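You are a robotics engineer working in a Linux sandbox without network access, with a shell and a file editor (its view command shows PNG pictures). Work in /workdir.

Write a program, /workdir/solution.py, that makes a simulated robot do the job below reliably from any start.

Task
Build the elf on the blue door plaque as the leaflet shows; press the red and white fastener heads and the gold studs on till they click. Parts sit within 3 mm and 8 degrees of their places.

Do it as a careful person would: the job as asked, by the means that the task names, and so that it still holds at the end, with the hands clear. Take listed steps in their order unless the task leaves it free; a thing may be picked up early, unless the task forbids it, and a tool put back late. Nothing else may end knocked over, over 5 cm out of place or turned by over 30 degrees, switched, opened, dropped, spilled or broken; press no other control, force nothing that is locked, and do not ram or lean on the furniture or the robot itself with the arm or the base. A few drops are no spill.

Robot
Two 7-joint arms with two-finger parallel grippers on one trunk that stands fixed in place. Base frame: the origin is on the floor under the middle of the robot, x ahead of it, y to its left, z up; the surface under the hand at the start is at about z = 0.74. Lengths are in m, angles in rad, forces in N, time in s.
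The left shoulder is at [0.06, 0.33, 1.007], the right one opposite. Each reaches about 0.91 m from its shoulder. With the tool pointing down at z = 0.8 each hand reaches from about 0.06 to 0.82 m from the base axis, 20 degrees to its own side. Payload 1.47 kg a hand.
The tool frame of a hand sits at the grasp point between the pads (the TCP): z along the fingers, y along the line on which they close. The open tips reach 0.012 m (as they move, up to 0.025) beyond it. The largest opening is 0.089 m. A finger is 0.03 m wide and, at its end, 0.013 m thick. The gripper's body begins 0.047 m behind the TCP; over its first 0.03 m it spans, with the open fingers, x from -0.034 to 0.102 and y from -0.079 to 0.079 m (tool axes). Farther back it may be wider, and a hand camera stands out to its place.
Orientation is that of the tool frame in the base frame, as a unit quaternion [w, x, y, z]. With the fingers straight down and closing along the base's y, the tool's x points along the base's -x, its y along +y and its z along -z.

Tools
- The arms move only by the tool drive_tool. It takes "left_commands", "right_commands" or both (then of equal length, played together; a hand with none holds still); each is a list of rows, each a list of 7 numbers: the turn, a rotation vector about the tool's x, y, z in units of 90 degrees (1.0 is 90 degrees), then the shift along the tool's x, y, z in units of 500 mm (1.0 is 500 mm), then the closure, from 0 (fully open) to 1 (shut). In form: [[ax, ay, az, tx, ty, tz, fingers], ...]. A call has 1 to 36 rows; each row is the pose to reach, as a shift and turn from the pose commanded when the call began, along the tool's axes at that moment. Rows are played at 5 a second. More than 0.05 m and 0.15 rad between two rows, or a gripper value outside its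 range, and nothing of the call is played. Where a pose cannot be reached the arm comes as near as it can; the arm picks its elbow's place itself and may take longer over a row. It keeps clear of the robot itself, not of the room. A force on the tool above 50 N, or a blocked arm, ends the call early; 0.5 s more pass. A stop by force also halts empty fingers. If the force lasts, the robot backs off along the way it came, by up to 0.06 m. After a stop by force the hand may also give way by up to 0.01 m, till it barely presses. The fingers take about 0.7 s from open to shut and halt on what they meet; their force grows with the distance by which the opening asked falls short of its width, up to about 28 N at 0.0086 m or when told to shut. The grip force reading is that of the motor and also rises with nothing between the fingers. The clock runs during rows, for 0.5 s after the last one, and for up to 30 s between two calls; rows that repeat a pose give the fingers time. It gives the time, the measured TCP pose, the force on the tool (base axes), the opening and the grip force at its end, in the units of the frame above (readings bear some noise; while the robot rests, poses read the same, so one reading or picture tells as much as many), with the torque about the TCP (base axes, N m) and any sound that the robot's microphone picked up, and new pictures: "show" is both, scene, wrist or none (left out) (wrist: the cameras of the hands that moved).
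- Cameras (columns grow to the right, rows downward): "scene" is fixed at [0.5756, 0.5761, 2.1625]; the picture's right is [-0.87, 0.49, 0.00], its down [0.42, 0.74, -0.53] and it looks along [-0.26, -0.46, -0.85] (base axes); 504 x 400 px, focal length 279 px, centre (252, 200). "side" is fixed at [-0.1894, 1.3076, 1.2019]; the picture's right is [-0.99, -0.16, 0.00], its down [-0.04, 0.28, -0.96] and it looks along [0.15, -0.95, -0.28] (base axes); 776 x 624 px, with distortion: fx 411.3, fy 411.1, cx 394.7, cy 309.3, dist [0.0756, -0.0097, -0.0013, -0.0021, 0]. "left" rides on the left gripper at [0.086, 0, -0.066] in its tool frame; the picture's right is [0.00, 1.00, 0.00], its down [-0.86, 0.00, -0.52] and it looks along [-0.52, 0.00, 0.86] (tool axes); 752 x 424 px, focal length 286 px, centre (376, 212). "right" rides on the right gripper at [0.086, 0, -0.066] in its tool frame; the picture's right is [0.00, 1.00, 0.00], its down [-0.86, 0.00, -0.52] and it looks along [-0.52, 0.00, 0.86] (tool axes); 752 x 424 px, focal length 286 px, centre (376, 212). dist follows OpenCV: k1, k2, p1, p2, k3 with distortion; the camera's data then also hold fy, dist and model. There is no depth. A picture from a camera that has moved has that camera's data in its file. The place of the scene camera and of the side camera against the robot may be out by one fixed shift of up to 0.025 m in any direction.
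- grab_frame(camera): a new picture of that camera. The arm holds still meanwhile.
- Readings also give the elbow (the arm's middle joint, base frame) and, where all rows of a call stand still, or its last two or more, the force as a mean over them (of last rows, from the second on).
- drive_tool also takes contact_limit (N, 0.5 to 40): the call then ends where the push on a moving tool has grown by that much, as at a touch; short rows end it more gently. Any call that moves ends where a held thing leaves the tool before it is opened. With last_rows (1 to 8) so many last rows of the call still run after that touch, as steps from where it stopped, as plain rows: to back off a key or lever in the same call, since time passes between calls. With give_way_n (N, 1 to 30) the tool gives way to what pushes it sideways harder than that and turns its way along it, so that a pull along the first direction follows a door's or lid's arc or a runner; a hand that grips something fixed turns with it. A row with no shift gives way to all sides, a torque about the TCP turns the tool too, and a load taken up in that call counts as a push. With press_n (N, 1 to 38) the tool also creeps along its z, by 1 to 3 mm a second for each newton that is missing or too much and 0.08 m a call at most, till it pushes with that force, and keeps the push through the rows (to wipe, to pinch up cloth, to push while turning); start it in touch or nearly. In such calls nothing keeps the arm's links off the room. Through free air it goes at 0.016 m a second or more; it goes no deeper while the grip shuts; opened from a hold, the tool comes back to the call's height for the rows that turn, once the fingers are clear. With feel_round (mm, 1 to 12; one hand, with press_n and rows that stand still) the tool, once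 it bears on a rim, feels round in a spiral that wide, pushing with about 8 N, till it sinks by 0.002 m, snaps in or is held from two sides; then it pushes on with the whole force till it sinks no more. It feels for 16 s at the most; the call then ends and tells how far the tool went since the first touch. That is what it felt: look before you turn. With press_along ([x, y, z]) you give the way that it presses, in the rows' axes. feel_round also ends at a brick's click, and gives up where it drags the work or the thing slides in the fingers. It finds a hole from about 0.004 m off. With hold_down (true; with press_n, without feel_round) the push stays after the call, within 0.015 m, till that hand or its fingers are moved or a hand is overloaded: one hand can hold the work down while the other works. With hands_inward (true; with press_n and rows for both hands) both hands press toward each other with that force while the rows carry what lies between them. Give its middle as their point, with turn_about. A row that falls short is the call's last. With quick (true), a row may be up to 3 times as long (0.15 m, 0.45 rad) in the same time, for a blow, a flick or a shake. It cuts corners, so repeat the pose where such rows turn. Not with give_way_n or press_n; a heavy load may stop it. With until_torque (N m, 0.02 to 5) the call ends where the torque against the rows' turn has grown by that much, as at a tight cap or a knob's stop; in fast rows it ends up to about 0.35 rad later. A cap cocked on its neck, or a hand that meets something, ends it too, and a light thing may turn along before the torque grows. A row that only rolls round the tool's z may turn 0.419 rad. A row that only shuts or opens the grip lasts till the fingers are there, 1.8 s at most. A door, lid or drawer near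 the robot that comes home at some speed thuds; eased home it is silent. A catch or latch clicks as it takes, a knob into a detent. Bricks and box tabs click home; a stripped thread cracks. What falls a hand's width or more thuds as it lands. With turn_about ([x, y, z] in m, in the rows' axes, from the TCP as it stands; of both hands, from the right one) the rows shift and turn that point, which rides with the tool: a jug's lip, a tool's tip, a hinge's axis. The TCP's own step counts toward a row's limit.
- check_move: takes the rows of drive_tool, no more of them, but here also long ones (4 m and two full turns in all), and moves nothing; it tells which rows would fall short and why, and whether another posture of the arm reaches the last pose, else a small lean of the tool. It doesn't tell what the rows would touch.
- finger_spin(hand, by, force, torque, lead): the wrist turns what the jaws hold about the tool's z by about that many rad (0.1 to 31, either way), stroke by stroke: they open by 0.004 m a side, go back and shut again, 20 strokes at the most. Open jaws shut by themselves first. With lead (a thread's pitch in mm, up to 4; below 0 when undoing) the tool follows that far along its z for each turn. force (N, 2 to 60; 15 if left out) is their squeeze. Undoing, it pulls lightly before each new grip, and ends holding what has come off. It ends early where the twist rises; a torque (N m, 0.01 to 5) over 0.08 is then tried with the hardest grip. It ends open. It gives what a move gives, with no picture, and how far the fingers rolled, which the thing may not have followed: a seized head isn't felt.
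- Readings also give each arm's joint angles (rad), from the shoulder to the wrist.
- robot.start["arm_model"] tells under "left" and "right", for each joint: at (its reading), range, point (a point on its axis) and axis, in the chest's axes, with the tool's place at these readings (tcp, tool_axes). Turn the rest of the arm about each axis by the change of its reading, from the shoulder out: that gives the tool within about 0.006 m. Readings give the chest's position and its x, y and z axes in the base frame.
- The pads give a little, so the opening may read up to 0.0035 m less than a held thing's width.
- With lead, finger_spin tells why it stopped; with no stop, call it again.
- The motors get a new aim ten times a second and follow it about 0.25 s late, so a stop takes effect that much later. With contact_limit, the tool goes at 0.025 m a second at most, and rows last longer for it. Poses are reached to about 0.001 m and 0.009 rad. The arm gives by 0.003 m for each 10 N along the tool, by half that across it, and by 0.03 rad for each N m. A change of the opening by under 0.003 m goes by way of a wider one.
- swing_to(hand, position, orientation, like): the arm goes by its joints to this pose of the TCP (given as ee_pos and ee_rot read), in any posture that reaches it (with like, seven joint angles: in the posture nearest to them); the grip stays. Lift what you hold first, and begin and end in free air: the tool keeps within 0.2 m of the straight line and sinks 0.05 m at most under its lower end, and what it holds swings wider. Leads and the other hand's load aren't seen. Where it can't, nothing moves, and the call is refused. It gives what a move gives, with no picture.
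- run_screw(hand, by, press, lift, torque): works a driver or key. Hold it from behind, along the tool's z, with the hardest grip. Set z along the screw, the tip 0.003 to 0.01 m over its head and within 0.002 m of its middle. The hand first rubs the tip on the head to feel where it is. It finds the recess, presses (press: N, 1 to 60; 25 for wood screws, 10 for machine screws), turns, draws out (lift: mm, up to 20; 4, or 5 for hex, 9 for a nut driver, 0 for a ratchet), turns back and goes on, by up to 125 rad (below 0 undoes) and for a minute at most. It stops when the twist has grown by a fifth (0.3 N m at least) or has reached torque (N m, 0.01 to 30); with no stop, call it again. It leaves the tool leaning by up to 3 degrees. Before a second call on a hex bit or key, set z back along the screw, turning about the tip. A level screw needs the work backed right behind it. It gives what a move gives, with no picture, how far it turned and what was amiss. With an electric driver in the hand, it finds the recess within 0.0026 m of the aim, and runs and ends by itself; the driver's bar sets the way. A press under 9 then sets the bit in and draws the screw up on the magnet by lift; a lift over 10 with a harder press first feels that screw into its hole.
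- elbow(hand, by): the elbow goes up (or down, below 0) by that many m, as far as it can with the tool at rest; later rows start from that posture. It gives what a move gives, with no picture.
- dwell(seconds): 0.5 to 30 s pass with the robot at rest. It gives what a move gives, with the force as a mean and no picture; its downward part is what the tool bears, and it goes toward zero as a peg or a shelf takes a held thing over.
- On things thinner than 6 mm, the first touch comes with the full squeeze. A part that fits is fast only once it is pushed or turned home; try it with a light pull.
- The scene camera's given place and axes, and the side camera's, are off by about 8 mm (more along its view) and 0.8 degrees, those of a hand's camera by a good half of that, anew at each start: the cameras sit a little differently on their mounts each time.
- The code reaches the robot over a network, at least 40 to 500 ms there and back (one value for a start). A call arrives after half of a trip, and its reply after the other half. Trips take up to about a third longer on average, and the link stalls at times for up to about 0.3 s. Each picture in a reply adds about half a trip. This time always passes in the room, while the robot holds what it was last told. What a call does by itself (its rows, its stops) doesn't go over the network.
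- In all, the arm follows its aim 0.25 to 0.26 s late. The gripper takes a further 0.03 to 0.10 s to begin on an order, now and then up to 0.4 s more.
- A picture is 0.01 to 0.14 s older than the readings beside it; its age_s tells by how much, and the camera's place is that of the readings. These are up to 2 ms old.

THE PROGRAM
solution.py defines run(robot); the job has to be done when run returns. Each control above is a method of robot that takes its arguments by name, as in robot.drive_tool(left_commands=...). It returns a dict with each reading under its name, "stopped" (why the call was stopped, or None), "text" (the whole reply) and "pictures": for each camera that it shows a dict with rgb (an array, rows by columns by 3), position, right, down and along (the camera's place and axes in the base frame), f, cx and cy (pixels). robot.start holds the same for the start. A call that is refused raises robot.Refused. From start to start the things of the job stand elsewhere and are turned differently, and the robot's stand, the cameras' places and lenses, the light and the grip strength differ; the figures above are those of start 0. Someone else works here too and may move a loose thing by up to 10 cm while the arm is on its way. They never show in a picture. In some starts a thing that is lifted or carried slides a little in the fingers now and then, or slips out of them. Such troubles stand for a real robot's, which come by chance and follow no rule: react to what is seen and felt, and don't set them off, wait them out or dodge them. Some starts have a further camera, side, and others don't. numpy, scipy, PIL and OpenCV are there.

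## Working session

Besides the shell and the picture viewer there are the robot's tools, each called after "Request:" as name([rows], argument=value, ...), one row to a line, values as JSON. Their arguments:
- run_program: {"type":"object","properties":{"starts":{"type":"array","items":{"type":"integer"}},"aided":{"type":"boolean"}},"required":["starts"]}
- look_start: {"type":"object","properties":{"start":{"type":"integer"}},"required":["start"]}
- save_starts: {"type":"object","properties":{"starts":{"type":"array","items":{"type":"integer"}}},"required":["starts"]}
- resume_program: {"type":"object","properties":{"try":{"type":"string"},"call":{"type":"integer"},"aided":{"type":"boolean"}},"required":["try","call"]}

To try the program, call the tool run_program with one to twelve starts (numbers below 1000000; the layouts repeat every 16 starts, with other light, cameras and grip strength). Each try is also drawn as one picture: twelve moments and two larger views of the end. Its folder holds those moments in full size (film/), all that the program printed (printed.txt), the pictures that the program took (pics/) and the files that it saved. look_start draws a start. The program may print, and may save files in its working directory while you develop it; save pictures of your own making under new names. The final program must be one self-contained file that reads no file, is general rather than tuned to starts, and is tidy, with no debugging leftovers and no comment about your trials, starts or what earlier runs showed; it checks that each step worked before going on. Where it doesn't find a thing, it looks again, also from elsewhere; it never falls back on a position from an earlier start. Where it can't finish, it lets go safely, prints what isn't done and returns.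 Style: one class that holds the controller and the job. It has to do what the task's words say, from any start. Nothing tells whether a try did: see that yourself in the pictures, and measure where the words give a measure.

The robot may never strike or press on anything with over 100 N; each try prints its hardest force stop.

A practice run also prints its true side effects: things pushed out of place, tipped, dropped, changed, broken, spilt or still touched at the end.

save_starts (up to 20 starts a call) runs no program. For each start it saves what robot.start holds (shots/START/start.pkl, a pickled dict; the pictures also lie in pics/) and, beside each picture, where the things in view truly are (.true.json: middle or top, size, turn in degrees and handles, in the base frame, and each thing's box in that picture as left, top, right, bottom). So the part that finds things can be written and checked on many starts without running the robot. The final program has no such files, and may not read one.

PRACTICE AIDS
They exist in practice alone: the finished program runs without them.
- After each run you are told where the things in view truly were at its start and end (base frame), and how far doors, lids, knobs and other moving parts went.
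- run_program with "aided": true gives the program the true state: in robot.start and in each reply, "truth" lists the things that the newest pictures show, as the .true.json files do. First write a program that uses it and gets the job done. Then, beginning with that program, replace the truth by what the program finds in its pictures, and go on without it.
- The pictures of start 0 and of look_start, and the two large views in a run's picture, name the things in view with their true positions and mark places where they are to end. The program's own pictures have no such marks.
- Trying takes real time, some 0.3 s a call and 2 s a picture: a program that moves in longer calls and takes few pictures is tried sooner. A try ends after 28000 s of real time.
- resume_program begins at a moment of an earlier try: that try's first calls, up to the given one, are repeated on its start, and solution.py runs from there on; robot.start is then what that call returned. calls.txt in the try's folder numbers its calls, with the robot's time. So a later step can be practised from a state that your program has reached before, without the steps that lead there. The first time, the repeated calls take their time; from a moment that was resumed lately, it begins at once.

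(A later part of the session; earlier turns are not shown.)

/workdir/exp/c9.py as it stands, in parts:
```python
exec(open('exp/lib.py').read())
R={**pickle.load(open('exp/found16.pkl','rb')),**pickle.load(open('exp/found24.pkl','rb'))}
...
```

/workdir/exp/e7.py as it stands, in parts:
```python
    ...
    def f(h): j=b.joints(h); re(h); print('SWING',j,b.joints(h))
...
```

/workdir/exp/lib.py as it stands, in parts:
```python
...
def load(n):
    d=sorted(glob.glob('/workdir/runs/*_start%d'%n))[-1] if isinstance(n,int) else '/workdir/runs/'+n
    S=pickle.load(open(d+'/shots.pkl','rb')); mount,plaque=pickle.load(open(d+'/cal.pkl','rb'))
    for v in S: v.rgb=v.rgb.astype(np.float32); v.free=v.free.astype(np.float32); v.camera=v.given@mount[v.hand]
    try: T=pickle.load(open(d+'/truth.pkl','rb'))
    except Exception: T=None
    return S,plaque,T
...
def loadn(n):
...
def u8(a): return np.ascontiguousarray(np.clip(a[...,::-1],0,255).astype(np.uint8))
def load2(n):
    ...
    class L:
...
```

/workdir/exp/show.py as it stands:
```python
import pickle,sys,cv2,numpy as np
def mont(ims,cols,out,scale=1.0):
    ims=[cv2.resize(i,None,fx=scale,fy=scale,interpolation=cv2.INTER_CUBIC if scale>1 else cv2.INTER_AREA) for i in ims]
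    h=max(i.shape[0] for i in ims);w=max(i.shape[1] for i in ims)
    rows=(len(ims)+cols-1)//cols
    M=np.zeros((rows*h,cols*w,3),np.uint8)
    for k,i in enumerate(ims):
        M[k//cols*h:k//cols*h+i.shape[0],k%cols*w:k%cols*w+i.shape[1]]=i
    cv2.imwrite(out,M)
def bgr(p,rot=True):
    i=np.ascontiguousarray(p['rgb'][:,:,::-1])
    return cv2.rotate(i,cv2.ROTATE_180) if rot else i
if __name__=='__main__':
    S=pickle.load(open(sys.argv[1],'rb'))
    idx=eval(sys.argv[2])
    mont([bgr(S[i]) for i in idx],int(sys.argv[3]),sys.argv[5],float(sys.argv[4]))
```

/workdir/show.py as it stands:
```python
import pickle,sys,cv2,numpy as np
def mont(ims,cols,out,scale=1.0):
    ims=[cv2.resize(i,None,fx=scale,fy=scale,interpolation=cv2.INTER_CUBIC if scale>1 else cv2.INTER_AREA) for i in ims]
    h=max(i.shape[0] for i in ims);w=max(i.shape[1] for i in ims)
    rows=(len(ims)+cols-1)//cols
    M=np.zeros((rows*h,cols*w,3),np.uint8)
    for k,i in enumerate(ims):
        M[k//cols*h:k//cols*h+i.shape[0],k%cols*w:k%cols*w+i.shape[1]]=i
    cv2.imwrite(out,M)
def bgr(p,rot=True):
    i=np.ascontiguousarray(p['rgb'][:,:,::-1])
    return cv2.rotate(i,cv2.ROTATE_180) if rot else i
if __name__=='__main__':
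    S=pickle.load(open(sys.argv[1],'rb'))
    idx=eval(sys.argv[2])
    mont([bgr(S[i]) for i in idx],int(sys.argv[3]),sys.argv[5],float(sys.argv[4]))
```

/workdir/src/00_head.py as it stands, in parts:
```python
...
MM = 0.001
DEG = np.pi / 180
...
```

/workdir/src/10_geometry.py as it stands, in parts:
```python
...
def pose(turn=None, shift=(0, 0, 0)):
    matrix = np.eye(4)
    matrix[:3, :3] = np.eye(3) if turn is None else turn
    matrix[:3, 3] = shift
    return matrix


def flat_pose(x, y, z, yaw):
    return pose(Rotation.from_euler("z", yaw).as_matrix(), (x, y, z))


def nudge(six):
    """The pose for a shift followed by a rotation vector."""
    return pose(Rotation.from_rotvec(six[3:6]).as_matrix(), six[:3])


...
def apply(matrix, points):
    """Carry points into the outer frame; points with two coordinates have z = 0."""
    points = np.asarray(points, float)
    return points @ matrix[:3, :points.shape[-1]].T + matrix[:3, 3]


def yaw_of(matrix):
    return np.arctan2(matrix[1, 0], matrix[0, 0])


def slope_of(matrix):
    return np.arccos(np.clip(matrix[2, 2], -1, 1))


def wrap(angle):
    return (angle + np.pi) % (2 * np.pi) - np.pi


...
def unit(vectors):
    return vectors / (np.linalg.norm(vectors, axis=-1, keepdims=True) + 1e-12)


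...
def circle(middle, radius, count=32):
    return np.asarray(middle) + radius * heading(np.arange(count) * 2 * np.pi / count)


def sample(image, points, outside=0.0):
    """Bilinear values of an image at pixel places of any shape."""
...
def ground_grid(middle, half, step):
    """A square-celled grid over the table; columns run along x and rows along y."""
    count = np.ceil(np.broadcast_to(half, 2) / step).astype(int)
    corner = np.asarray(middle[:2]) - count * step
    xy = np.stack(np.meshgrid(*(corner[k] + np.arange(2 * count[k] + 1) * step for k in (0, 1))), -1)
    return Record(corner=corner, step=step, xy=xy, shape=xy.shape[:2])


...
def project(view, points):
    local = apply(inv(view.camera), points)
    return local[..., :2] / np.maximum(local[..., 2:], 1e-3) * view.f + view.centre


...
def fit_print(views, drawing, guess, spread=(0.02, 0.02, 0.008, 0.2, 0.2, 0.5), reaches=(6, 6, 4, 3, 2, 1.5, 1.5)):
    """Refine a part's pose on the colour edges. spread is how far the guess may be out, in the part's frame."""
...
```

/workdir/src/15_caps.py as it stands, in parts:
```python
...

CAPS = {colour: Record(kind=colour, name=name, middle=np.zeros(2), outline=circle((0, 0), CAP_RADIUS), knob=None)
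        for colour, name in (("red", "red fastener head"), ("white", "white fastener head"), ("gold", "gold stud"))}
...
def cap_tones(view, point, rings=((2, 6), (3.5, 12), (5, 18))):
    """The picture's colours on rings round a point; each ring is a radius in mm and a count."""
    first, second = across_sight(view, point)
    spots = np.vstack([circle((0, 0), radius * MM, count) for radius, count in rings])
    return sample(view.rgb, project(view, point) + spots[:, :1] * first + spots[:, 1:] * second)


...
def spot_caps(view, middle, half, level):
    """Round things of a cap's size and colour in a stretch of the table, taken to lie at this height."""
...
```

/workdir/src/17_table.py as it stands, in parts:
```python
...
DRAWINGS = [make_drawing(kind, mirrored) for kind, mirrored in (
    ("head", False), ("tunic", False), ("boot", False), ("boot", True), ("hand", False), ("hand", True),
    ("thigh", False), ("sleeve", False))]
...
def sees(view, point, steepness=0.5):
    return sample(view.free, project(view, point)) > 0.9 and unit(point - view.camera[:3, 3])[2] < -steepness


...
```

Request:
run_program(starts=[34,35,37,43,40,20,47], aided=true)

```text
start 34: the program ran to its end; ended at 104 s after 65 calls; force stops 0; side effects: none; picture: runs/013_start34/film.png
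truly, at the start (base frame, m): door plaque middle [0.656, 0.02, 0.756], turned -91.0 degrees; elf hand middle [0.655, -0.436, 0.747], turned 110.0 degrees; elf boot middle [0.793, -0.226, 0.749], turned 120.0 degrees; elf hand middle [0.59, 0.388, 0.758], turned -146.0 degrees; elf boot middle [0.541, 0.205, 0.754], turned 77.0 degrees; elf sleeve middle [0.477, -0.354, 0.747], turned -17.0 degrees; elf sleeve middle [0.852, 0.319, 0.743], turned -107.0 degrees; elf thigh middle [0.56, 0.494, 0.743], turned 162.0 degrees; elf thigh middle [0.45, 0.412, 0.744], turned 34.0 degrees; elf tunic middle [0.647, -0.186, 0.763], turned 6.0 degrees; elf head middle [0.709, 0.395, 0.764], turned -78.0 degrees; fastener head middle [0.91, -0.317, 0.745], turned -163.0 degrees; fastener head middle [0.785, -0.22, 0.751], turned -162.0 degrees; fastener head middle [0.49, -0.398, 0.751], turned 9.0 degrees; fastener head middle [0.532, -0.438, 0.745], turned 54.0 degrees; fastener head middle [0.5, -0.145, 0.751], turned -61.0 degrees
truly, at the end (base frame, m): door plaque middle [0.656, 0.02, 0.756], turned -91.0 degrees; elf hand middle [0.655, -0.436, 0.747], turned 110.0 degrees; elf boot middle [0.793, -0.226, 0.749], turned 120.0 degrees; elf hand middle [0.59, 0.388, 0.758], turned -146.0 degrees; elf boot middle [0.541, 0.205, 0.754], turned 77.0 degrees; elf sleeve middle [0.477, -0.354, 0.747], turned -17.0 degrees; elf sleeve middle [0.852, 0.319, 0.743], turned -107.0 degrees; elf thigh middle [0.56, 0.494, 0.743], turned 162.0 degrees; elf thigh middle [0.45, 0.412, 0.744], turned 34.0 degrees; elf tunic middle [0.647, -0.186, 0.763], turned 6.0 degrees; elf head middle [0.709, 0.395, 0.764], turned -78.0 degrees; fastener head middle [0.91, -0.317, 0.745],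 turned -163.0 degrees; fastener head middle [0.785, -0.22, 0.751], turned -162.0 degrees; fastener head middle [0.5, -0.145, 0.751], turned -61.0 degrees; fastener head middle [0.552, -0.266, 0.751], turned -151.0 degrees; fastener head middle [0.607, -0.275, 0.751], turned -74.0 degrees
['sleeve', 'boot', 'hand', 'tunic'] w0.92 r0.90 r0.90 r0.90 w0.89 w0.86 w0.86 g0.85 g0.85 r0.84

start 35: the program ran to its end; ended at 117 s after 72 calls; force stops 0; side effects: none; picture: runs/013_start35/film.png
truly, at the start (base frame, m): door plaque middle [0.609, -0.074, 0.756], turned -89.0 degrees; elf hand middle [0.421, -0.419, 0.746], turned 134.0 degrees; elf boot middle [0.726, -0.517, 0.749], turned 10.0 degrees; elf hand middle [0.693, 0.326, 0.754], turned -140.0 degrees; elf boot middle [0.537, 0.139, 0.753], turned 93.0 degrees; elf sleeve middle [0.581, -0.362, 0.749], turned 119.0 degrees; elf sleeve middle [0.78, 0.195, 0.754], turned 82.0 degrees; elf thigh middle [0.484, 0.256, 0.747], turned -25.0 degrees; elf thigh middle [0.611, 0.427, 0.743], turned -116.0 degrees; elf tunic middle [0.747, -0.342, 0.758], turned 29.0 degrees; elf head middle [0.828, 0.306, 0.757], turned -7.0 degrees; fastener head middle [0.462, -0.316, 0.751], turned 40.0 degrees; fastener head middle [0.586, -0.225, 0.748], turned 154.0 degrees; fastener head middle [0.631, -0.56, 0.745], turned 158.0 degrees; fastener head middle [0.825, -0.411, 0.745], turned -166.0 degrees; fastener head middle [0.585, -0.491, 0.751], turned -129.0 degrees
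truly, at the end (base frame, m): door plaque middle [0.609, -0.074, 0.756], turned -89.0 degrees; elf hand middle [0.421, -0.419, 0.746], turned 134.0 degrees; elf boot middle [0.726, -0.517, 0.749], turned 10.0 degrees; elf hand middle [0.693, 0.326, 0.754], turned -140.0 degrees; elf boot middle [0.537, 0.139, 0.753], turned 93.0 degrees; elf sleeve middle [0.581, -0.362, 0.749], turned 119.0 degrees; elf sleeve middle [0.78, 0.195, 0.754], turned 82.0 degrees; elf thigh middle [0.484, 0.256, 0.747], turned -25.0 degrees; elf thigh middle [0.611, 0.427, 0.743], turned -116.0 degrees; elf tunic middle [0.747, -0.342, 0.758], turned 29.0 degrees; elf head middle [0.828, 0.306, 0.757], turned -7.0 degrees; fastener head middle [0.462, -0.316, 0.751], turned 40.0 degrees; fastener head middle [0.586, -0.225, 0.748], turned 154.0 degrees; fastener head middle [0.631, -0.56, 0.745], turned 158.0 degrees; fastener head middle [0.825, -0.411, 0.745], turned -166.0 degrees; fastener head middle [0.6, -0.275, 0.751], turned 16.0 degrees
['boot', 'sleeve', 'tunic', 'hand'] r0.93 r0.92 w0.92 w0.91 r0.90 g0.89 w0.87 r0.85 g0.83 w0.79 w0.60
SWING [ 1.42 -1.01 -1.65  2.58 -1.    0.7  -0.68] [ 0.32 -0.28 -0.38  2.58  0.47  0.75 -1.64]

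start 37: the program ran to its end; ended at 109 s after 72 calls; force stops 0; side effects: none; picture: runs/013_start37/film.png
truly, at the start (base frame, m): door plaque middle [0.602, 0.075, 0.756], turned -90.0 degrees; elf hand middle [0.437, -0.166, 0.748], turned -12.0 degrees; elf boot middle [0.735, -0.314, 0.756], turned -137.0 degrees; elf hand middle [0.589, 0.448, 0.758], turned 111.0 degrees; elf boot middle [0.623, 0.348, 0.758], turned -68.0 degrees; elf sleeve middle [0.556, -0.254, 0.749], turned 69.0 degrees; elf sleeve middle [0.732, 0.355, 0.756], turned -180.0 degrees; elf thigh middle [0.519, 0.356, 0.757], turned -172.0 degrees; elf thigh middle [0.484, 0.441, 0.749], turned 28.0 degrees; elf tunic middle [0.583, -0.132, 0.762], turned 175.0 degrees; elf head middle [0.788, 0.507, 0.757], turned 139.0 degrees; fastener head middle [0.645, -0.311, 0.751], turned 0.0 degrees; fastener head middle [0.408, -0.078, 0.745], turned 67.0 degrees; fastener head middle [0.414, -0.011, 0.745], turned 17.0 degrees; fastener head middle [0.751, -0.407, 0.745], turned 91.0 degrees; fastener head middle [0.539, -0.337, 0.751], turned 126.0 degrees
truly, at the end (base frame, m): door plaque middle [0.602, 0.075, 0.756], turned -90.0 degrees; elf hand middle [0.437, -0.166, 0.748], turned -12.0 degrees; elf boot middle [0.735, -0.314, 0.756], turned -137.0 degrees; elf hand middle [0.589, 0.448, 0.758], turned 111.0 degrees; elf boot middle [0.623, 0.348, 0.758], turned -68.0 degrees; elf sleeve middle [0.556, -0.254, 0.749], turned 69.0 degrees; elf sleeve middle [0.732, 0.355, 0.756], turned -180.0 degrees; elf thigh middle [0.519, 0.356, 0.757], turned -172.0 degrees; elf thigh middle [0.484, 0.441, 0.749], turned 28.0 degrees; elf tunic middle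 [0.583, -0.132, 0.762], turned 175.0 degrees; elf head middle [0.788, 0.507, 0.757], turned 139.0 degrees; fastener head middle [0.645, -0.311, 0.751], turned 0.0 degrees; fastener head middle [0.408, -0.078, 0.745], turned 67.0 degrees; fastener head middle [0.414, -0.011, 0.745], turned 17.0 degrees; fastener head middle [0.751, -0.407, 0.745], turned 91.0 degrees; fastener head middle [0.803, -0.032, 0.745], turned -8.0 degrees
SWING [ 1.81  0.83 -1.06  2.06  0.47  0.16  0.61] [ 1.47  0.45 -0.77  2.02 -0.73  0.3   1.45]
['sleeve', 'boot', 'tunic', 'hand'] r0.95 g0.92 w0.91 g0.90 r0.90 r0.88 w0.88 w0.87 r0.87 w0.77 w0.53

start 43: the program ran to its end; ended at 100 s after 71 calls; force stops 0; side effects: none; picture: runs/013_start43/film.png
truly, at the start (base frame, m): door plaque middle [0.602, -0.025, 0.756], turned -90.0 degrees; elf hand middle [0.567, -0.475, 0.748], turned -112.0 degrees; elf boot middle [0.688, -0.468, 0.751], turned -63.0 degrees; elf hand middle [0.544, 0.364, 0.758], turned -147.0 degrees; elf boot middle [0.588, 0.205, 0.758], turned 128.0 degrees; elf sleeve middle [0.507, -0.344, 0.749], turned -167.0 degrees; elf sleeve middle [0.794, 0.156, 0.743], turned 87.0 degrees; elf thigh middle [0.476, 0.179, 0.753], turned 92.0 degrees; elf thigh middle [0.441, 0.35, 0.754], turned -34.0 degrees; elf tunic middle [0.722, -0.288, 0.763], turned 128.0 degrees; elf head middle [0.678, 0.445, 0.758], turned 102.0 degrees; fastener head middle [0.522, -0.277, 0.751], turned 45.0 degrees; fastener head middle [0.428, -0.336, 0.745], turned 45.0 degrees; fastener head middle [0.46, -0.185, 0.745], turned 130.0 degrees; fastener head middle [0.565, -0.313, 0.751], turned -53.0 degrees; fastener head middle [0.466, -0.454, 0.751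], turned 91.0 degrees
truly, at the end (base frame, m): door plaque middle [0.602, -0.025, 0.756], turned -90.0 degrees; elf hand middle [0.567, -0.475, 0.748], turned -112.0 degrees; elf boot middle [0.688, -0.468, 0.751], turned -63.0 degrees; elf hand middle [0.544, 0.364, 0.758], turned -147.0 degrees; elf boot middle [0.588, 0.205, 0.758], turned 128.0 degrees; elf sleeve middle [0.507, -0.344, 0.749], turned -167.0 degrees; elf sleeve middle [0.794, 0.156, 0.743], turned 87.0 degrees; elf thigh middle [0.476, 0.179, 0.753], turned 92.0 degrees; elf thigh middle [0.441, 0.35, 0.754], turned -34.0 degrees; elf tunic middle [0.722, -0.288, 0.763], turned 128.0 degrees; elf head middle [0.678, 0.445, 0.758], turned 102.0 degrees; fastener head middle [0.522, -0.277, 0.751], turned 45.0 degrees; fastener head middle [0.428, -0.336, 0.745], turned 45.0 degrees; fastener head middle [0.46, -0.185, 0.745], turned 130.0 degrees; fastener head middle [0.565, -0.313, 0.751], turned -53.0 degrees; fastener head middle [0.466, -0.454, 0.751], turned 91.0 degrees
SWING [ 1.83  0.68 -1.16  2.3   0.07  0.07  0.94] [ 1.7   0.36 -1.1   2.24 -0.84  0.26  1.57]
['sleeve', 'boot', 'hand', 'tunic'] r0.94 r0.92 r0.92 g0.90 w0.90 g0.89 w0.89 w0.87 w0.87 w0.83
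SWING [ 1.64 -0.15 -1.64  2.61  0.64  0.4  -1.71] [ 0.39 -0.25 -0.43  2.56  0.47  0.68 -1.5 ]

start 40: the program ran to its end; ended at 111 s after 70 calls; force stops 0; side effects: none; picture: runs/013_start40/film.png
truly, at the start (base frame, m): door plaque middle [0.676, 0.073, 0.756], turned 90.0 degrees; elf hand middle [0.582, -0.279, 0.749], turned 6.0 degrees; elf boot middle [0.79, -0.338, 0.754], turned 15.0 degrees; elf hand middle [0.652, 0.464, 0.758], turned -152.0 degrees; elf boot middle [0.729, 0.316, 0.749], turned -3.0 degrees; elf sleeve middle [0.562, -0.173, 0.749], turned 176.0 degrees; elf sleeve middle [0.649, 0.303, 0.756], turned -109.0 degrees; elf thigh middle [0.828, 0.33, 0.753], turned 108.0 degrees; elf thigh middle [0.518, 0.5, 0.747], turned -48.0 degrees; elf tunic middle [0.703, -0.143, 0.762], turned -161.0 degrees; elf head middle [0.81, 0.514, 0.76], turned 94.0 degrees; fastener head middle [0.795, -0.253, 0.751], turned 45.0 degrees; fastener head middle [0.721, -0.255, 0.751], turned 135.0 degrees; fastener head middle [0.869, -0.066, 0.745], turned -114.0 degrees; fastener head middle [0.505, -0.341, 0.751], turned -62.0 degrees; fastener head middle [0.635, -0.41, 0.745], turned 20.0 degrees
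truly, at the end (base frame, m): door plaque middle [0.676, 0.073, 0.756], turned 90.0 degrees; elf hand middle [0.582, -0.279, 0.749], turned 6.0 degrees; elf boot middle [0.79, -0.338, 0.754], turned 15.0 degrees; elf hand middle [0.652, 0.464, 0.758], turned -152.0 degrees; elf boot middle [0.729, 0.316, 0.749], turned -3.0 degrees; elf sleeve middle [0.562, -0.173, 0.749], turned 176.0 degrees; elf sleeve middle [0.649, 0.303, 0.756], turned -109.0 degrees; elf thigh middle [0.828, 0.33, 0.753], turned 108.0 degrees; elf thigh middle [0.518, 0.5, 0.747], turned -48.0 degrees; elf tunic middle [0.703, -0.143, 0.762], turned -161.0 degrees; elf head middle [0.81, 0.514, 0.76], turned 94.0 degrees; fastener head middle [0.795, -0.253, 0.751], turned 45.0 degrees; fastener head middle [0.721, -0.255, 0.751], turned 135.0 degrees; fastener head middle [0.869, -0.066, 0.745], turned -114.0 degrees; fastener head middle [0.635, -0.41, 0.745], turned 20.0 degrees; fastener head middle [0.531, -0.188, 0.751], turned 92.0 degrees
['sleeve', 'boot', 'tunic', 'hand'] r0.93 r0.89 r0.88 w0.88 r0.88 g0.85 w0.84 w0.84 g0.83 w0.78 w0.54

start 20: the program ran to its end; ended at 121 s after 72 calls; force stops 0; side effects: none; picture: runs/013_start20/film.png
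truly, at the start (base frame, m): door plaque middle [0.654, 0.035, 0.756], turned -88.0 degrees; elf hand middle [0.525, -0.341, 0.749], turned 68.0 degrees; elf boot middle [0.768, -0.437, 0.747], turned -30.0 degrees; elf hand middle [0.605, 0.52, 0.746], turned 178.0 degrees; elf boot middle [0.654, 0.28, 0.758], turned -68.0 degrees; elf sleeve middle [0.637, -0.396, 0.754], turned -28.0 degrees; elf sleeve middle [0.761, 0.259, 0.754], turned -62.0 degrees; elf thigh middle [0.53, 0.3, 0.758], turned 102.0 degrees; elf thigh middle [0.499, 0.395, 0.751], turned 172.0 degrees; elf tunic middle [0.725, -0.227, 0.763], turned -103.0 degrees; elf head middle [0.811, 0.373, 0.758], turned 91.0 degrees; fastener head middle [0.587, -0.467, 0.745], turned -124.0 degrees; fastener head middle [0.655, -0.256, 0.751], turned 112.0 degrees; fastener head middle [0.587, -0.264, 0.751], turned -84.0 degrees; fastener head middle [0.646, -0.463, 0.745], turned 65.0 degrees; fastener head middle [0.851, -0.143, 0.745], turned -141.0 degrees
truly, at the end (base frame, m): door plaque middle [0.654, 0.035, 0.756], turned -88.0 degrees; elf hand middle [0.525, -0.341, 0.749], turned 68.0 degrees; elf boot middle [0.768, -0.437, 0.747], turned -30.0 degrees; elf hand middle [0.605, 0.52, 0.746], turned 178.0 degrees; elf boot middle [0.654, 0.28, 0.758], turned -68.0 degrees; elf sleeve middle [0.637, -0.396, 0.754], turned -28.0 degrees; elf sleeve middle [0.761, 0.259, 0.754], turned -62.0 degrees; elf thigh middle [0.53, 0.3, 0.758], turned 102.0 degrees; elf thigh middle [0.499, 0.395, 0.751], turned 172.0 degrees; elf tunic middle [0.725, -0.227, 0.763], turned -103.0 degrees; elf head middle [0.811, 0.373, 0.758], turned 91.0 degrees; fastener head middle [0.655, -0.256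, 0.751], turned 112.0 degrees; fastener head middle [0.587, -0.264, 0.751], turned -84.0 degrees; fastener head middle [0.646, -0.463, 0.745], turned 65.0 degrees; fastener head middle [0.851, -0.143, 0.745], turned -141.0 degrees; fastener head middle [0.608, -0.193, 0.751], turned -11.0 degrees
['boot', 'hand', 'sleeve', 'tunic'] r0.92 r0.91 w0.87 r0.87 w0.87 r0.86 w0.77 g0.77 g0.75 w0.73 w0.59 w0.58 w0.56 w0.51
SWING [ 1.73  0.92 -1.2   2.08  0.84  0.59  0.5 ] [ 1.06  0.24 -0.48  2.08 -0.42  0.66  1.31]

start 47: the program ran to its end; ended at 115 s after 71 calls; force stops 0; side effects: none; picture: runs/013_start47/film.png
truly, at the start (base frame, m): door plaque middle [0.724, 0.115, 0.756], turned 92.0 degrees; elf hand middle [0.535, -0.221, 0.748], turned -41.0 degrees; elf boot middle [0.848, -0.343, 0.746], turned -98.0 degrees; elf hand middle [0.678, 0.621, 0.746], turned 45.0 degrees; elf boot middle [0.613, 0.332, 0.754], turned 8.0 degrees; elf sleeve middle [0.633, -0.326, 0.747], turned -159.0 degrees; elf sleeve middle [0.727, 0.362, 0.758], turned 39.0 degrees; elf thigh middle [0.586, 0.482, 0.754], turned -114.0 degrees; elf thigh middle [0.665, 0.485, 0.755], turned 156.0 degrees; elf tunic middle [0.79, -0.111, 0.763], turned -94.0 degrees; elf head middle [0.897, 0.526, 0.757], turned 18.0 degrees; fastener head middle [0.748, -0.349, 0.745], turned 138.0 degrees; fastener head middle [0.513, -0.175, 0.745], turned -178.0 degrees; fastener head middle [0.625, -0.265, 0.751], turned -165.0 degrees; fastener head middle [0.695, -0.194, 0.751], turned -123.0 degrees; fastener head middle [0.716, -0.235, 0.751], turned 172.0 degrees
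truly, at the end (base frame, m): door plaque middle [0.724, 0.115, 0.756], turned 92.0 degrees; elf hand middle [0.535, -0.221, 0.748], turned -41.0 degrees; elf boot middle [0.848, -0.343, 0.746], turned -98.0 degrees; elf hand middle [0.678, 0.621, 0.746], turned 45.0 degrees; elf boot middle [0.613, 0.332, 0.754], turned 8.0 degrees; elf sleeve middle [0.633, -0.326, 0.747], turned -159.0 degrees; elf sleeve middle [0.727, 0.362, 0.758], turned 39.0 degrees; elf thigh middle [0.586, 0.482, 0.754], turned -114.0 degrees; elf thigh middle [0.665, 0.485, 0.755], turned 156.0 degrees; elf tunic middle [0.79, -0.111, 0.763], turned -94.0 degrees; elf head middle [0.897, 0.526, 0.757], turned 18.0 degrees; fastener head middle [0.748, -0.349, 0.745], turned 138.0 degrees; fastener head middle [0.513, -0.175, 0.745], turned -178.0 degrees; fastener head middle [0.625, -0.265, 0.751], turned -165.0 degrees; fastener head middle [0.695, -0.194, 0.751], turned -123.0 degrees; fastener head middle [0.716, -0.235, 0.751], turned 172.0 degrees
['sleeve', 'boot', 'hand', 'tunic'] r0.94 r0.92 r0.91 w0.90 r0.90 w0.90 g0.87 w0.84 w0.82 g0.72
SWING [ 1.7   0.93 -1.1   1.94  0.75  0.59  0.58] [ 1.07  0.34 -0.39  1.93 -0.38  0.68  1.27]
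SWING [-1.73  0.27  1.59  2.65  0.37  0.35 -1.52] [ 0.29 -0.26 -0.43  2.58  0.47  0.67 -1.5 ]
```

```bash
cd /workdir && cat > exp/d1.py <<'E'
exec(open('exp/lib.py').read())
ims=[]; DATA=[]
for n in (34,35,37,43,40,20,47):
    S,st=load2(n); C=pickle.load(open(st.dir+'/caps.pkl','rb'))
    for k,c,i in C[:10]:
        tr=[t for j in (i,i+1) for t in S.raw[j].truth if t['name'] in('fastener head','large stud') and np.linalg.norm((t['centre']-c)[:2])<.012]
        DATA.append((n,k,c,i,tr[0] if tr else None))
        for v in (S[i],S[i+1]):
            u=np.int32(project(v,c)+.5); im=cv2.resize(u8(v.rgb)[u[1]-22:u[1]+22,u[0]-22:u[0]+22],(88,88),interpolation=cv2.INTER_CUBIC)
            cv2.putText(im,'%d %s'%(len(DATA)-1,tr[0]['tilt'] if tr else '?'),(1,10),0,.38,(255,0,0)); ims.append(im)
mont(ims,20,'v/a.png'); pickle.dump(DATA,open('exp/capdata.pkl','wb'))
for j,d in enumerate(DATA):
    if d[4] and d[4]['tilt']>2: print(j,d[:2],d[4])
E
./py exp/d1.py
```

```text
2 (34, 'red') {'name': 'fastener head', 'centre': [0.532, -0.438, 0.745], 'size': [0.014, 0.014, 0.011], 'yaw': 54.0, 'tilt': 180, 'foot_top_z': [0.74, 0.751]}
17 (35, 'red') {'name': 'fastener head', 'centre': [0.586, -0.225, 0.748], 'size': [0.014, 0.014, 0.011], 'yaw': 154.0, 'tilt': 30, 'foot_top_z': [0.739, 0.758]}
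39 (43, 'white') {'name': 'fastener head', 'centre': [0.46, -0.185, 0.745], 'size': [0.014, 0.014, 0.011], 'yaw': 130.0, 'tilt': 180, 'foot_top_z': [0.74, 0.751]}
```

View /workdir/v/a.png

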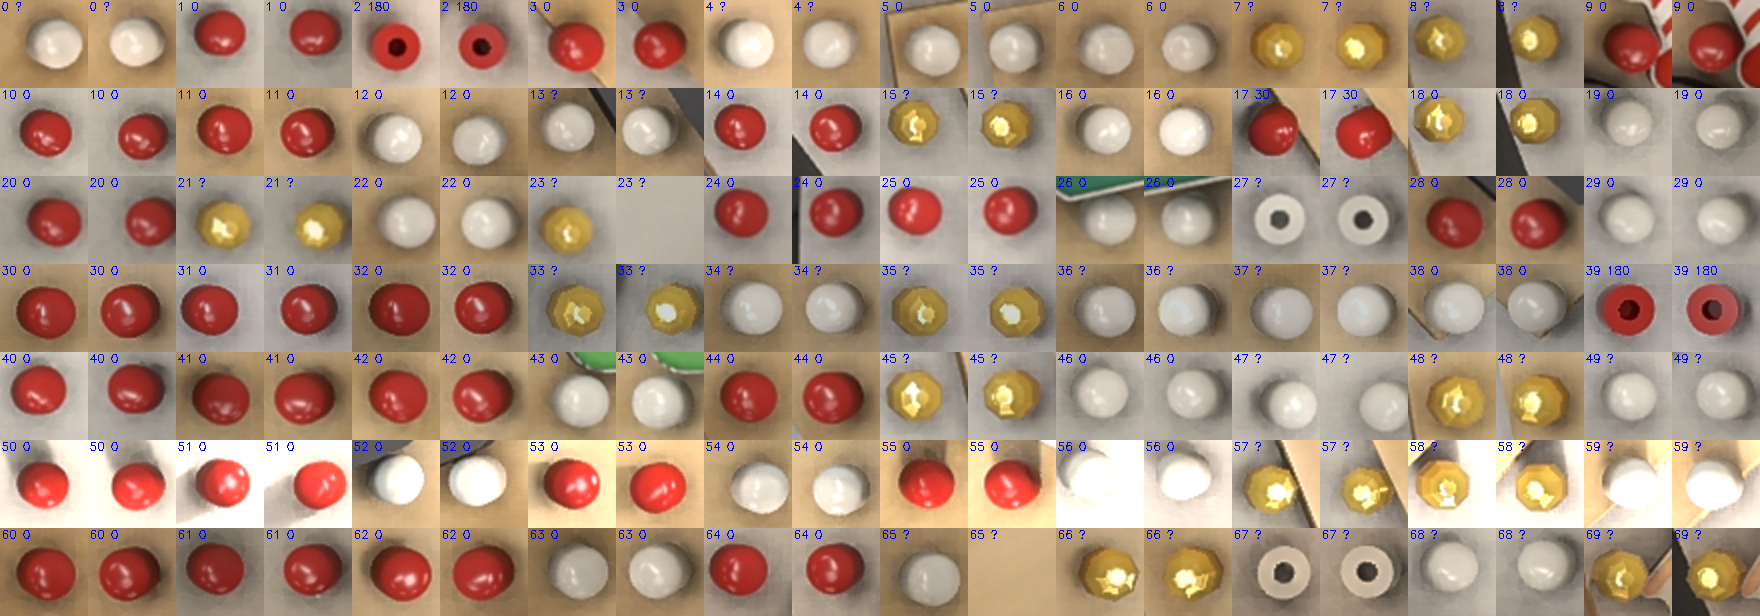

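```bash
cd /workdir && cat >> src/15_caps.py <<'E'


def cap_edges(view, cap, reach):
    """Points on the rim of a cap's picture: outward normal, how far out the nearest edge lies along it, and weight."""
    hull = cv2.convexHull(np.float32(project(view, apply(cap, CAP_BODY))))[:, 0].astype(float)
    ring = np.vstack([hull, hull[:1]])
    along = np.r_[0, np.cumsum(np.linalg.norm(np.diff(ring, axis=0), axis=1))]
    behind, spots, ahead = (np.stack([np.interp((np.arange(48) + d) % 48 / 48 * along[-1], along, ring[:, k])
                                      for k in (0, 1)], 1) for d in (-0.5, 0, 0.5))
    normals = unit(ahead - behind) @ np.array([[0, -1], [1, 0]])
    normals *= np.sign(((spots - spots.mean(0)) * normals).sum())
    steps = np.arange(-reach - 1, reach + 1.1, 0.25)
    line = spots[:, None] + normals[:, None] * steps[:, None]
    profile = np.sqrt(sum(sample(view.rgb, line + side * (ahead - behind)[:, None]) for side in (-0.35, 0, 0.35)) / 3)
    slope = np.linalg.norm(profile[:, 6:] - profile[:, :-6], axis=-1)
    steps = steps[3:-3]
    peak = np.argmax(slope * (1 - 0.3 * (steps / reach) ** 2), 1)
    top = slope.max(1)
    weight = top ** 2 / (top ** 2 + 0.6 ** 2) * (sample(view.free, spots) > 0.9)
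    return Record(normals=normals, level=(spots * normals).sum(1) + steps[peak], offset=steps[peak], weight=weight)


def fit_cap(views, guess, spread=(0.005, 0.005, 0.005, 0.02, 0.02), reaches=(4, 3, 2, 1.5)):
    """Refine a cap's pose on its rim. spread is how far the guess may be out, in the cap's frame."""
    trust, state = 1 / np.array(spread), np.zeros(5)

    def at(values):
        return guess @ nudge(np.r_[values, 0])

    def residuals(values, seen):
        body = apply(at(values), CAP_BODY)
        return np.concatenate([(project(view, body) @ edge.normals.T).max(0) - edge.level
                               for view, edge in zip(views, seen)])

    for reach in reaches:
        seen = [cap_edges(view, at(state), reach) for view in views]
        error, strength = residuals(state, seen), np.concatenate([edge.weight for edge in seen])
        slopes = np.stack([(residuals(state + step * axis, seen) - error) / step
                           for step, axis in zip((1e-4, 1e-4, 1e-4, 0.02, 0.02), np.eye(5))], 1)
        change = np.zeros(5)
        for _ in range(4):
            weight = strength / (1 + ((error + slopes @ change) / (0.35 * reach)) ** 2) ** 2 / (0.6 * reach) ** 2
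            normal = slopes.T @ (slopes * weight[:, None]) + np.diag(trust ** 2)
            change = -np.linalg.solve(normal, slopes.T @ (error * weight) + trust ** 2 * state)
        state += change
    seen = [cap_edges(view, at(state), 2.5) for view in views]
    score = np.mean([edge.weight * np.exp(-(edge.offset / 0.8) ** 2) for edge in seen])
    return Record(pose=at(state), score=score)


def hole_darkness(view, point):
    """How much darker than its surroundings a spot of a cap is, from 0 to 1."""
    inner, outer = (cap_tones(view, point, rings).max(1) for rings in (((0, 1), (1.1, 6)), ((4.6, 12),)))
    return 1 - np.median(inner) / np.percentile(outer, 30)
E
python3 - <<'E'
s=open('/workdir/src/15_caps.py').read()
s=s.replace('''CAPS = {colour''','''# A cap's frame is in its middle, with z toward the dome. These points span its body.
CAP_BODY = np.vstack([np.c_[circle((0, 0), radius, 24), np.full(24, height)]
                      for radius, height in ((7, -5.5), (7, 1.5), (6, 3.4), (3.8, 4.9), (1, 5.5))]) * MM
CAPS = {colour''')
open('/workdir/src/15_caps.py','w').write(s)
E
cat > exp/d2.py <<'E'
exec(open('exp/lib.py').read())
D=pickle.load(open('exp/capdata.pkl','rb')); last=None; ims=[]
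for j,(n,k,c,i,tr) in enumerate(D):
    if n!=last: S,st=load2(n); last=n
    V=[S[i],S[i+1]]; sp=[max(spot_caps(v,c,0.02,c[2]),key=lambda s:s.score,default=None) for v in V]
    if None in sp: print(j,'lost'); continue
    E_=[v.camera[:3,3] for v in V]; W=[unit(s.place-e) for s,e in zip(sp,E_)]; A=[np.eye(3)-np.outer(w,w) for w in W]; p=np.linalg.solve(sum(A),sum(a@e for a,e in zip(A,E_)))
    t0=time.time(); up=fit_cap(V,pose(None,p)); dn=fit_cap(V,pose(np.diag([1,-1,-1.]),p))
    fr=max((fit_cap(V,pose(Rotation.from_euler('ZY',(a,b)).as_matrix(),up.pose[:3,3]),(.005,.005,.005,.25,.25)) for a in np.arange(8)*45*DEG for b in (35*DEG,90*DEG)),key=lambda f:f.score)
    hd=[hole_darkness(v,apply(dn.pose,(0,0,-.0055))) for v in V]; f=dn if min(hd)>.3 else up
    print(j,k[0],'sp %.2f %.2f'%(sp[0].score,sp[1].score),'z %.1f'%(f.pose[2,3]*1e3),tr and '%d/%d'%(tr['centre'][2]*1e3,tr['tilt']),'up %.2f dn %.2f free %.2f@%.0f'%(up.score,dn.score,fr.score,slope_of(fr.pose)/DEG),'hole %.1f'%min(hd),end=' | ' if j%2==0 else '\n')
    for v in V:
        u=np.int32(project(v,f.pose[:3,3])+.5); im=cv2.resize(u8(v.rgb)[u[1]-20:u[1]+20,u[0]-20:u[0]+20],(160,160),interpolation=cv2.INTER_CUBIC)
        H=cv2.convexHull(np.float32(project(v,apply(f.pose,CAP_BODY))))[:,0]
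        for q in (H-u+20.5)*4-.5: cv2.circle(im,tuple(np.int32(q+.5)),1,(255,0,0),-1)
        cv2.putText(im,'%d'%j,(1,12),0,.45,(255,0,0))
        if j in(1,2,7,8,9,17,19,26,27,38,41,46,52,54,56,57,59,66): ims.append(im)
mont(ims,12,'v/a.png')
E
./py exp/d2.py
```

```text
0 w sp 0.91 0.87 z 752.1 None up 0.66 dn 0.41 free 0.64@27 hole -0.2 | 1 r sp 0.93 0.93 z 745.6 745/0 up 0.80 dn 0.80 free 0.71@29 hole -0.1
2 r sp 0.91 0.91 z 744.8 745/180 up 0.60 dn 0.59 free 0.61@31 hole 0.7 | 3 r sp 0.89 0.92 z 751.6 751/0 up 0.79 dn 0.79 free 0.72@31 hole -0.3
4 w sp 0.80 0.90 z 752.1 None up 0.56 dn 0.36 free 0.62@20 hole -0.1 | 5 w sp 0.90 0.88 z 752.6 751/0 up 0.67 dn 0.51 free 0.70@32 hole -0.1
6 w sp 0.89 0.86 z 752.6 751/0 up 0.67 dn 0.44 free 0.62@28 hole -0.1 | 7 g sp 0.82 0.87 z 752.2 None up 0.64 dn 0.63 free 0.65@32 hole -0.4
8 g sp 0.86 0.81 z 745.7 None up 0.60 dn 0.61 free 0.59@104 hole -0.7 | 9 r sp 0.82 0.86 z 752.0 751/0 up 0.67 dn 0.66 free 0.57@35 hole -0.3
10 r sp 0.93 0.92 z 745.5 745/0 up 0.77 dn 0.77 free 0.75@30 hole -0.2 | 11 r sp 0.92 0.91 z 752.2 751/0 up 0.70 dn 0.71 free 0.71@34 hole -0.4
12 w sp 0.88 0.93 z 752.2 751/0 up 0.55 dn 0.32 free 0.54@25 hole -0.2 | 13 w sp 0.91 0.86 z 752.8 None up 0.58 dn 0.35 free 0.61@40 hole -0.3
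14 r sp 0.94 0.91 z 745.8 745/0 up 0.83 dn 0.82 free 0.76@32 hole -0.3 | 15 g sp 0.89 0.88 z 746.1 None up 0.72 dn 0.72 free 0.64@31 hole -0.6
16 w sp 0.85 0.90 z 752.5 751/0 up 0.52 dn 0.37 free 0.54@23 hole -0.3 | 17 r sp 0.84 0.89 z 749.4 748/30 up 0.60 dn 0.60 free 0.67@30 hole -0.2
18 g sp 0.90 0.86 z 745.7 746/0 up 0.75 dn 0.74 free 0.73@28 hole -0.7 | 19 w sp 0.75 0.84 z 749.6 745/0 up 0.37 dn 0.38 free 0.46@32 hole -0.2
20 r sp 0.93 0.91 z 745.7 745/0 up 0.79 dn 0.77 free 0.70@33 hole -0.1 | 21 g sp 0.88 0.87 z 745.6 None up 0.64 dn 0.64 free 0.58@38 hole -0.4
22 w sp 0.93 0.89 z 752.9 751/0 up 0.66 dn 0.44 free 0.61@24 hole -0.3 | 23 lost
24 r sp 0.93 0.92 z 745.3 745/0 up 0.77 dn 0.78 free 0.71@30 hole -0.2 | 25 r sp 0.94 0.92 z 745.7 745/0 up 0.76 dn 0.76 free 0.71@29 hole -0.2
26 w sp 0.82 0.80 z 752.6 751/0 up 0.55 dn 0.28 free 0.59@28 hole -0.3 | 27 w sp 0.89 0.86 z 750.1 None up 0.55 dn 0.49 free 0.65@19 hole 0.1
28 r sp 0.92 0.87 z 751.2 751/0 up 0.78 dn 0.78 free 0.72@36 hole -0.3 | 29 w sp 0.84 0.75 z 745.6 745/0 up 0.49 dn 0.37 free 0.45@94 hole -0.3
30 r sp 0.93 0.91 z 751.9 751/0 up 0.91 dn 0.91 free 0.77@38 hole -0.2 | 31 r sp 0.95 0.93 z 745.3 745/0 up 0.88 dn 0.89 free 0.79@37 hole -0.2
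32 r sp 0.93 0.92 z 751.9 751/0 up 0.81 dn 0.80 free 0.75@38 hole -0.2 | 33 g sp 0.90 0.85 z 746.0 None up 0.63 dn 0.63 free 0.64@37 hole -0.4
34 w sp 0.91 0.90 z 752.4 None up 0.60 dn 0.39 free 0.56@25 hole -0.2 | 35 g sp 0.90 0.89 z 745.7 None up 0.73 dn 0.73 free 0.71@36 hole -0.5
36 w sp 0.93 0.84 z 752.4 None up 0.55 dn 0.40 free 0.55@23 hole -0.5 | 37 w sp 0.89 0.84 z 751.7 None up 0.58 dn 0.48 free 0.55@30 hole -0.1
38 w sp 0.86 0.83 z 752.2 751/0 up 0.61 dn 0.62 free 0.61@38 hole -0.2 | 39 w sp 0.93 0.88 z 747.8 745/180 up 0.73 dn 0.57 free 0.65@32 hole 0.5
40 r sp 0.94 0.91 z 745.9 745/0 up 0.87 dn 0.85 free 0.75@29 hole -0.1 | 41 r sp 0.89 0.87 z 751.8 751/0 up 0.86 dn 0.87 free 0.75@34 hole -0.1
42 r sp 0.91 0.88 z 752.2 751/0 up 0.86 dn 0.86 free 0.75@39 hole -0.3 | 43 w sp 0.89 0.87 z 752.1 751/0 up 0.63 dn 0.39 free 0.63@19 hole -0.1
44 r sp 0.93 0.89 z 751.7 751/0 up 0.85 dn 0.85 free 0.76@31 hole -0.2 | 45 g sp 0.90 0.86 z 746.1 None up 0.70 dn 0.71 free 0.63@37 hole -0.5
46 w sp 0.87 0.84 z 745.8 745/0 up 0.50 dn 0.40 free 0.51@15 hole -0.2 | 47 w sp 0.70 0.89 z 745.2 None up 0.52 dn 0.42 free 0.48@18 hole -0.2
48 g sp 0.82 0.82 z 751.6 None up 0.61 dn 0.61 free 0.58@29 hole -0.4 | 49 w sp 0.85 0.83 z 745.9 None up 0.54 dn 0.42 free 0.50@81 hole -0.1
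50 r sp 0.89 0.92 z 745.7 745/0 up 0.83 dn 0.84 free 0.76@30 hole -0.4 | 51 r sp 0.89 0.92 z 745.7 745/0 up 0.83 dn 0.84 free 0.78@30 hole -0.4
52 w sp 0.78 0.89 z 755.9 751/0 up 0.63 dn 0.63 free 0.59@32 hole -0.1 | 53 r sp 0.87 0.92 z 751.6 751/0 up 0.73 dn 0.72 free 0.73@35 hole -0.4
54 w sp 0.87 0.85 z 752.8 751/0 up 0.62 dn 0.51 free 0.68@38 hole -0.2 | 55 r sp 0.87 0.88 z 751.9 751/0 up 0.79 dn 0.79 free 0.68@33 hole -0.5
56 w sp 0.67 0.77 z 746.5 745/0 up 0.55 dn 0.53 free 0.58@37 hole -0.2 | 57 g sp 0.80 0.77 z 745.6 None up 0.52 dn 0.52 free 0.51@98 hole -0.5
58 g sp 0.78 0.83 z 745.8 None up 0.73 dn 0.74 free 0.66@34 hole -0.3 | 59 w sp 0.71 0.79 z 751.9 None up 0.55 dn 0.50 free 0.60@38 hole -0.2
60 r sp 0.91 0.87 z 751.8 751/0 up 0.87 dn 0.87 free 0.77@33 hole -0.3 | 61 r sp 0.93 0.88 z 745.9 745/0 up 0.86 dn 0.86 free 0.76@36 hole -0.2
62 r sp 0.86 0.91 z 752.4 751/0 up 0.89 dn 0.89 free 0.74@39 hole -0.3 | 63 w sp 0.92 0.89 z 752.8 751/0 up 0.69 dn 0.45 free 0.57@25 hole -0.3
64 r sp 0.93 0.90 z 745.9 745/0 up 0.89 dn 0.89 free 0.78@32 hole -0.3 | 65 lost
66 g sp 0.79 0.85 z 751.9 None up 0.65 dn 0.64 free 0.58@36 hole -0.6 | 67 w sp 0.88 0.85 z 751.8 None up 0.56 dn 0.51 free 0.67@18 hole 0.4
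68 w sp 0.84 0.83 z 745.8 None up 0.58 dn 0.39 free 0.60@36 hole -0.3 | 69 g sp 0.79 0.77 z 746.2 None up 0.61 dn 0.61 free 0.57@32 hole -0.7
```

View /workdir/v/a.png

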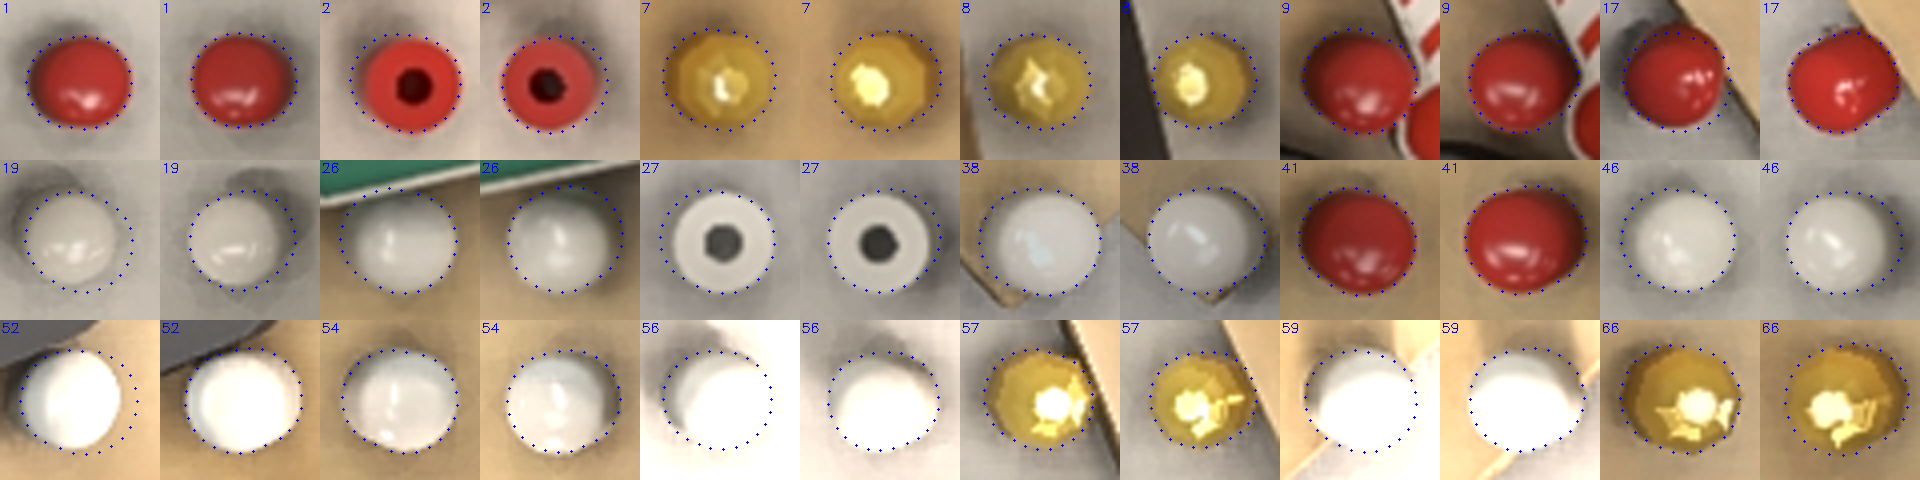

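```bash
cd /workdir && cat > exp/d3.py <<'E'
exec(open('exp/lib.py').read())
R={**pickle.load(open('exp/found16.pkl','rb')),**pickle.load(open('exp/found24.pkl','rb'))}
acc={}; g=ground_grid((0,0),(.038,.022),.2*MM)
for n in range(16,31):
    S,P,T=loadn(n); cnt={}
    for nm,Tp in R[n][0]:
        if nm not in('sleeve','thigh'): continue
        d=[d for d in DRAWINGS if d.name==nm][0]; c=Tp[:3,3]; L=[t for t in T if nm in t['name']]; j=int(np.argmin([np.linalg.norm(t['centre']-c) for t in L])); t=L[j]
        if abs(wrap(yaw_of(Tp)-t['yaw']*DEG))>1.57: Tp=Tp@flat_pose(0,0,0,np.pi)
        for v in S:
            if v.tag=='survey' and sees(v,c,.8):
                f=fit_print([v],d,Tp)
                if f.score>.9 and f.visible>.98: acc.setdefault((nm,j),[]).append(cv2.remap(v.rgb,project(v,apply(f.pose,g.xy)).astype(np.float32),None,cv2.INTER_CUBIC))
ims=[]
for k in sorted(acc):
    m=np.mean(acc[k],0); print(k,len(acc[k])); ims+=[u8(m),u8(128+4*(m-m[::-1,::-1]))]
mont(ims,4,'v/a.png')
E
./py exp/d3.py
```

```text
Traceback (most recent call last):
  File "/workdir/exp/d3.py", line 5, in <module>
    S,P,T=loadn(n); cnt={}
          ~~~~~^^^
  File "<string>", line 29, in loadn
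  File "<string>", line 22, in load
FileNotFoundError: [Errno 2] No such file or directory: '/workdir/runs/013_start20/cal.pkl'
```

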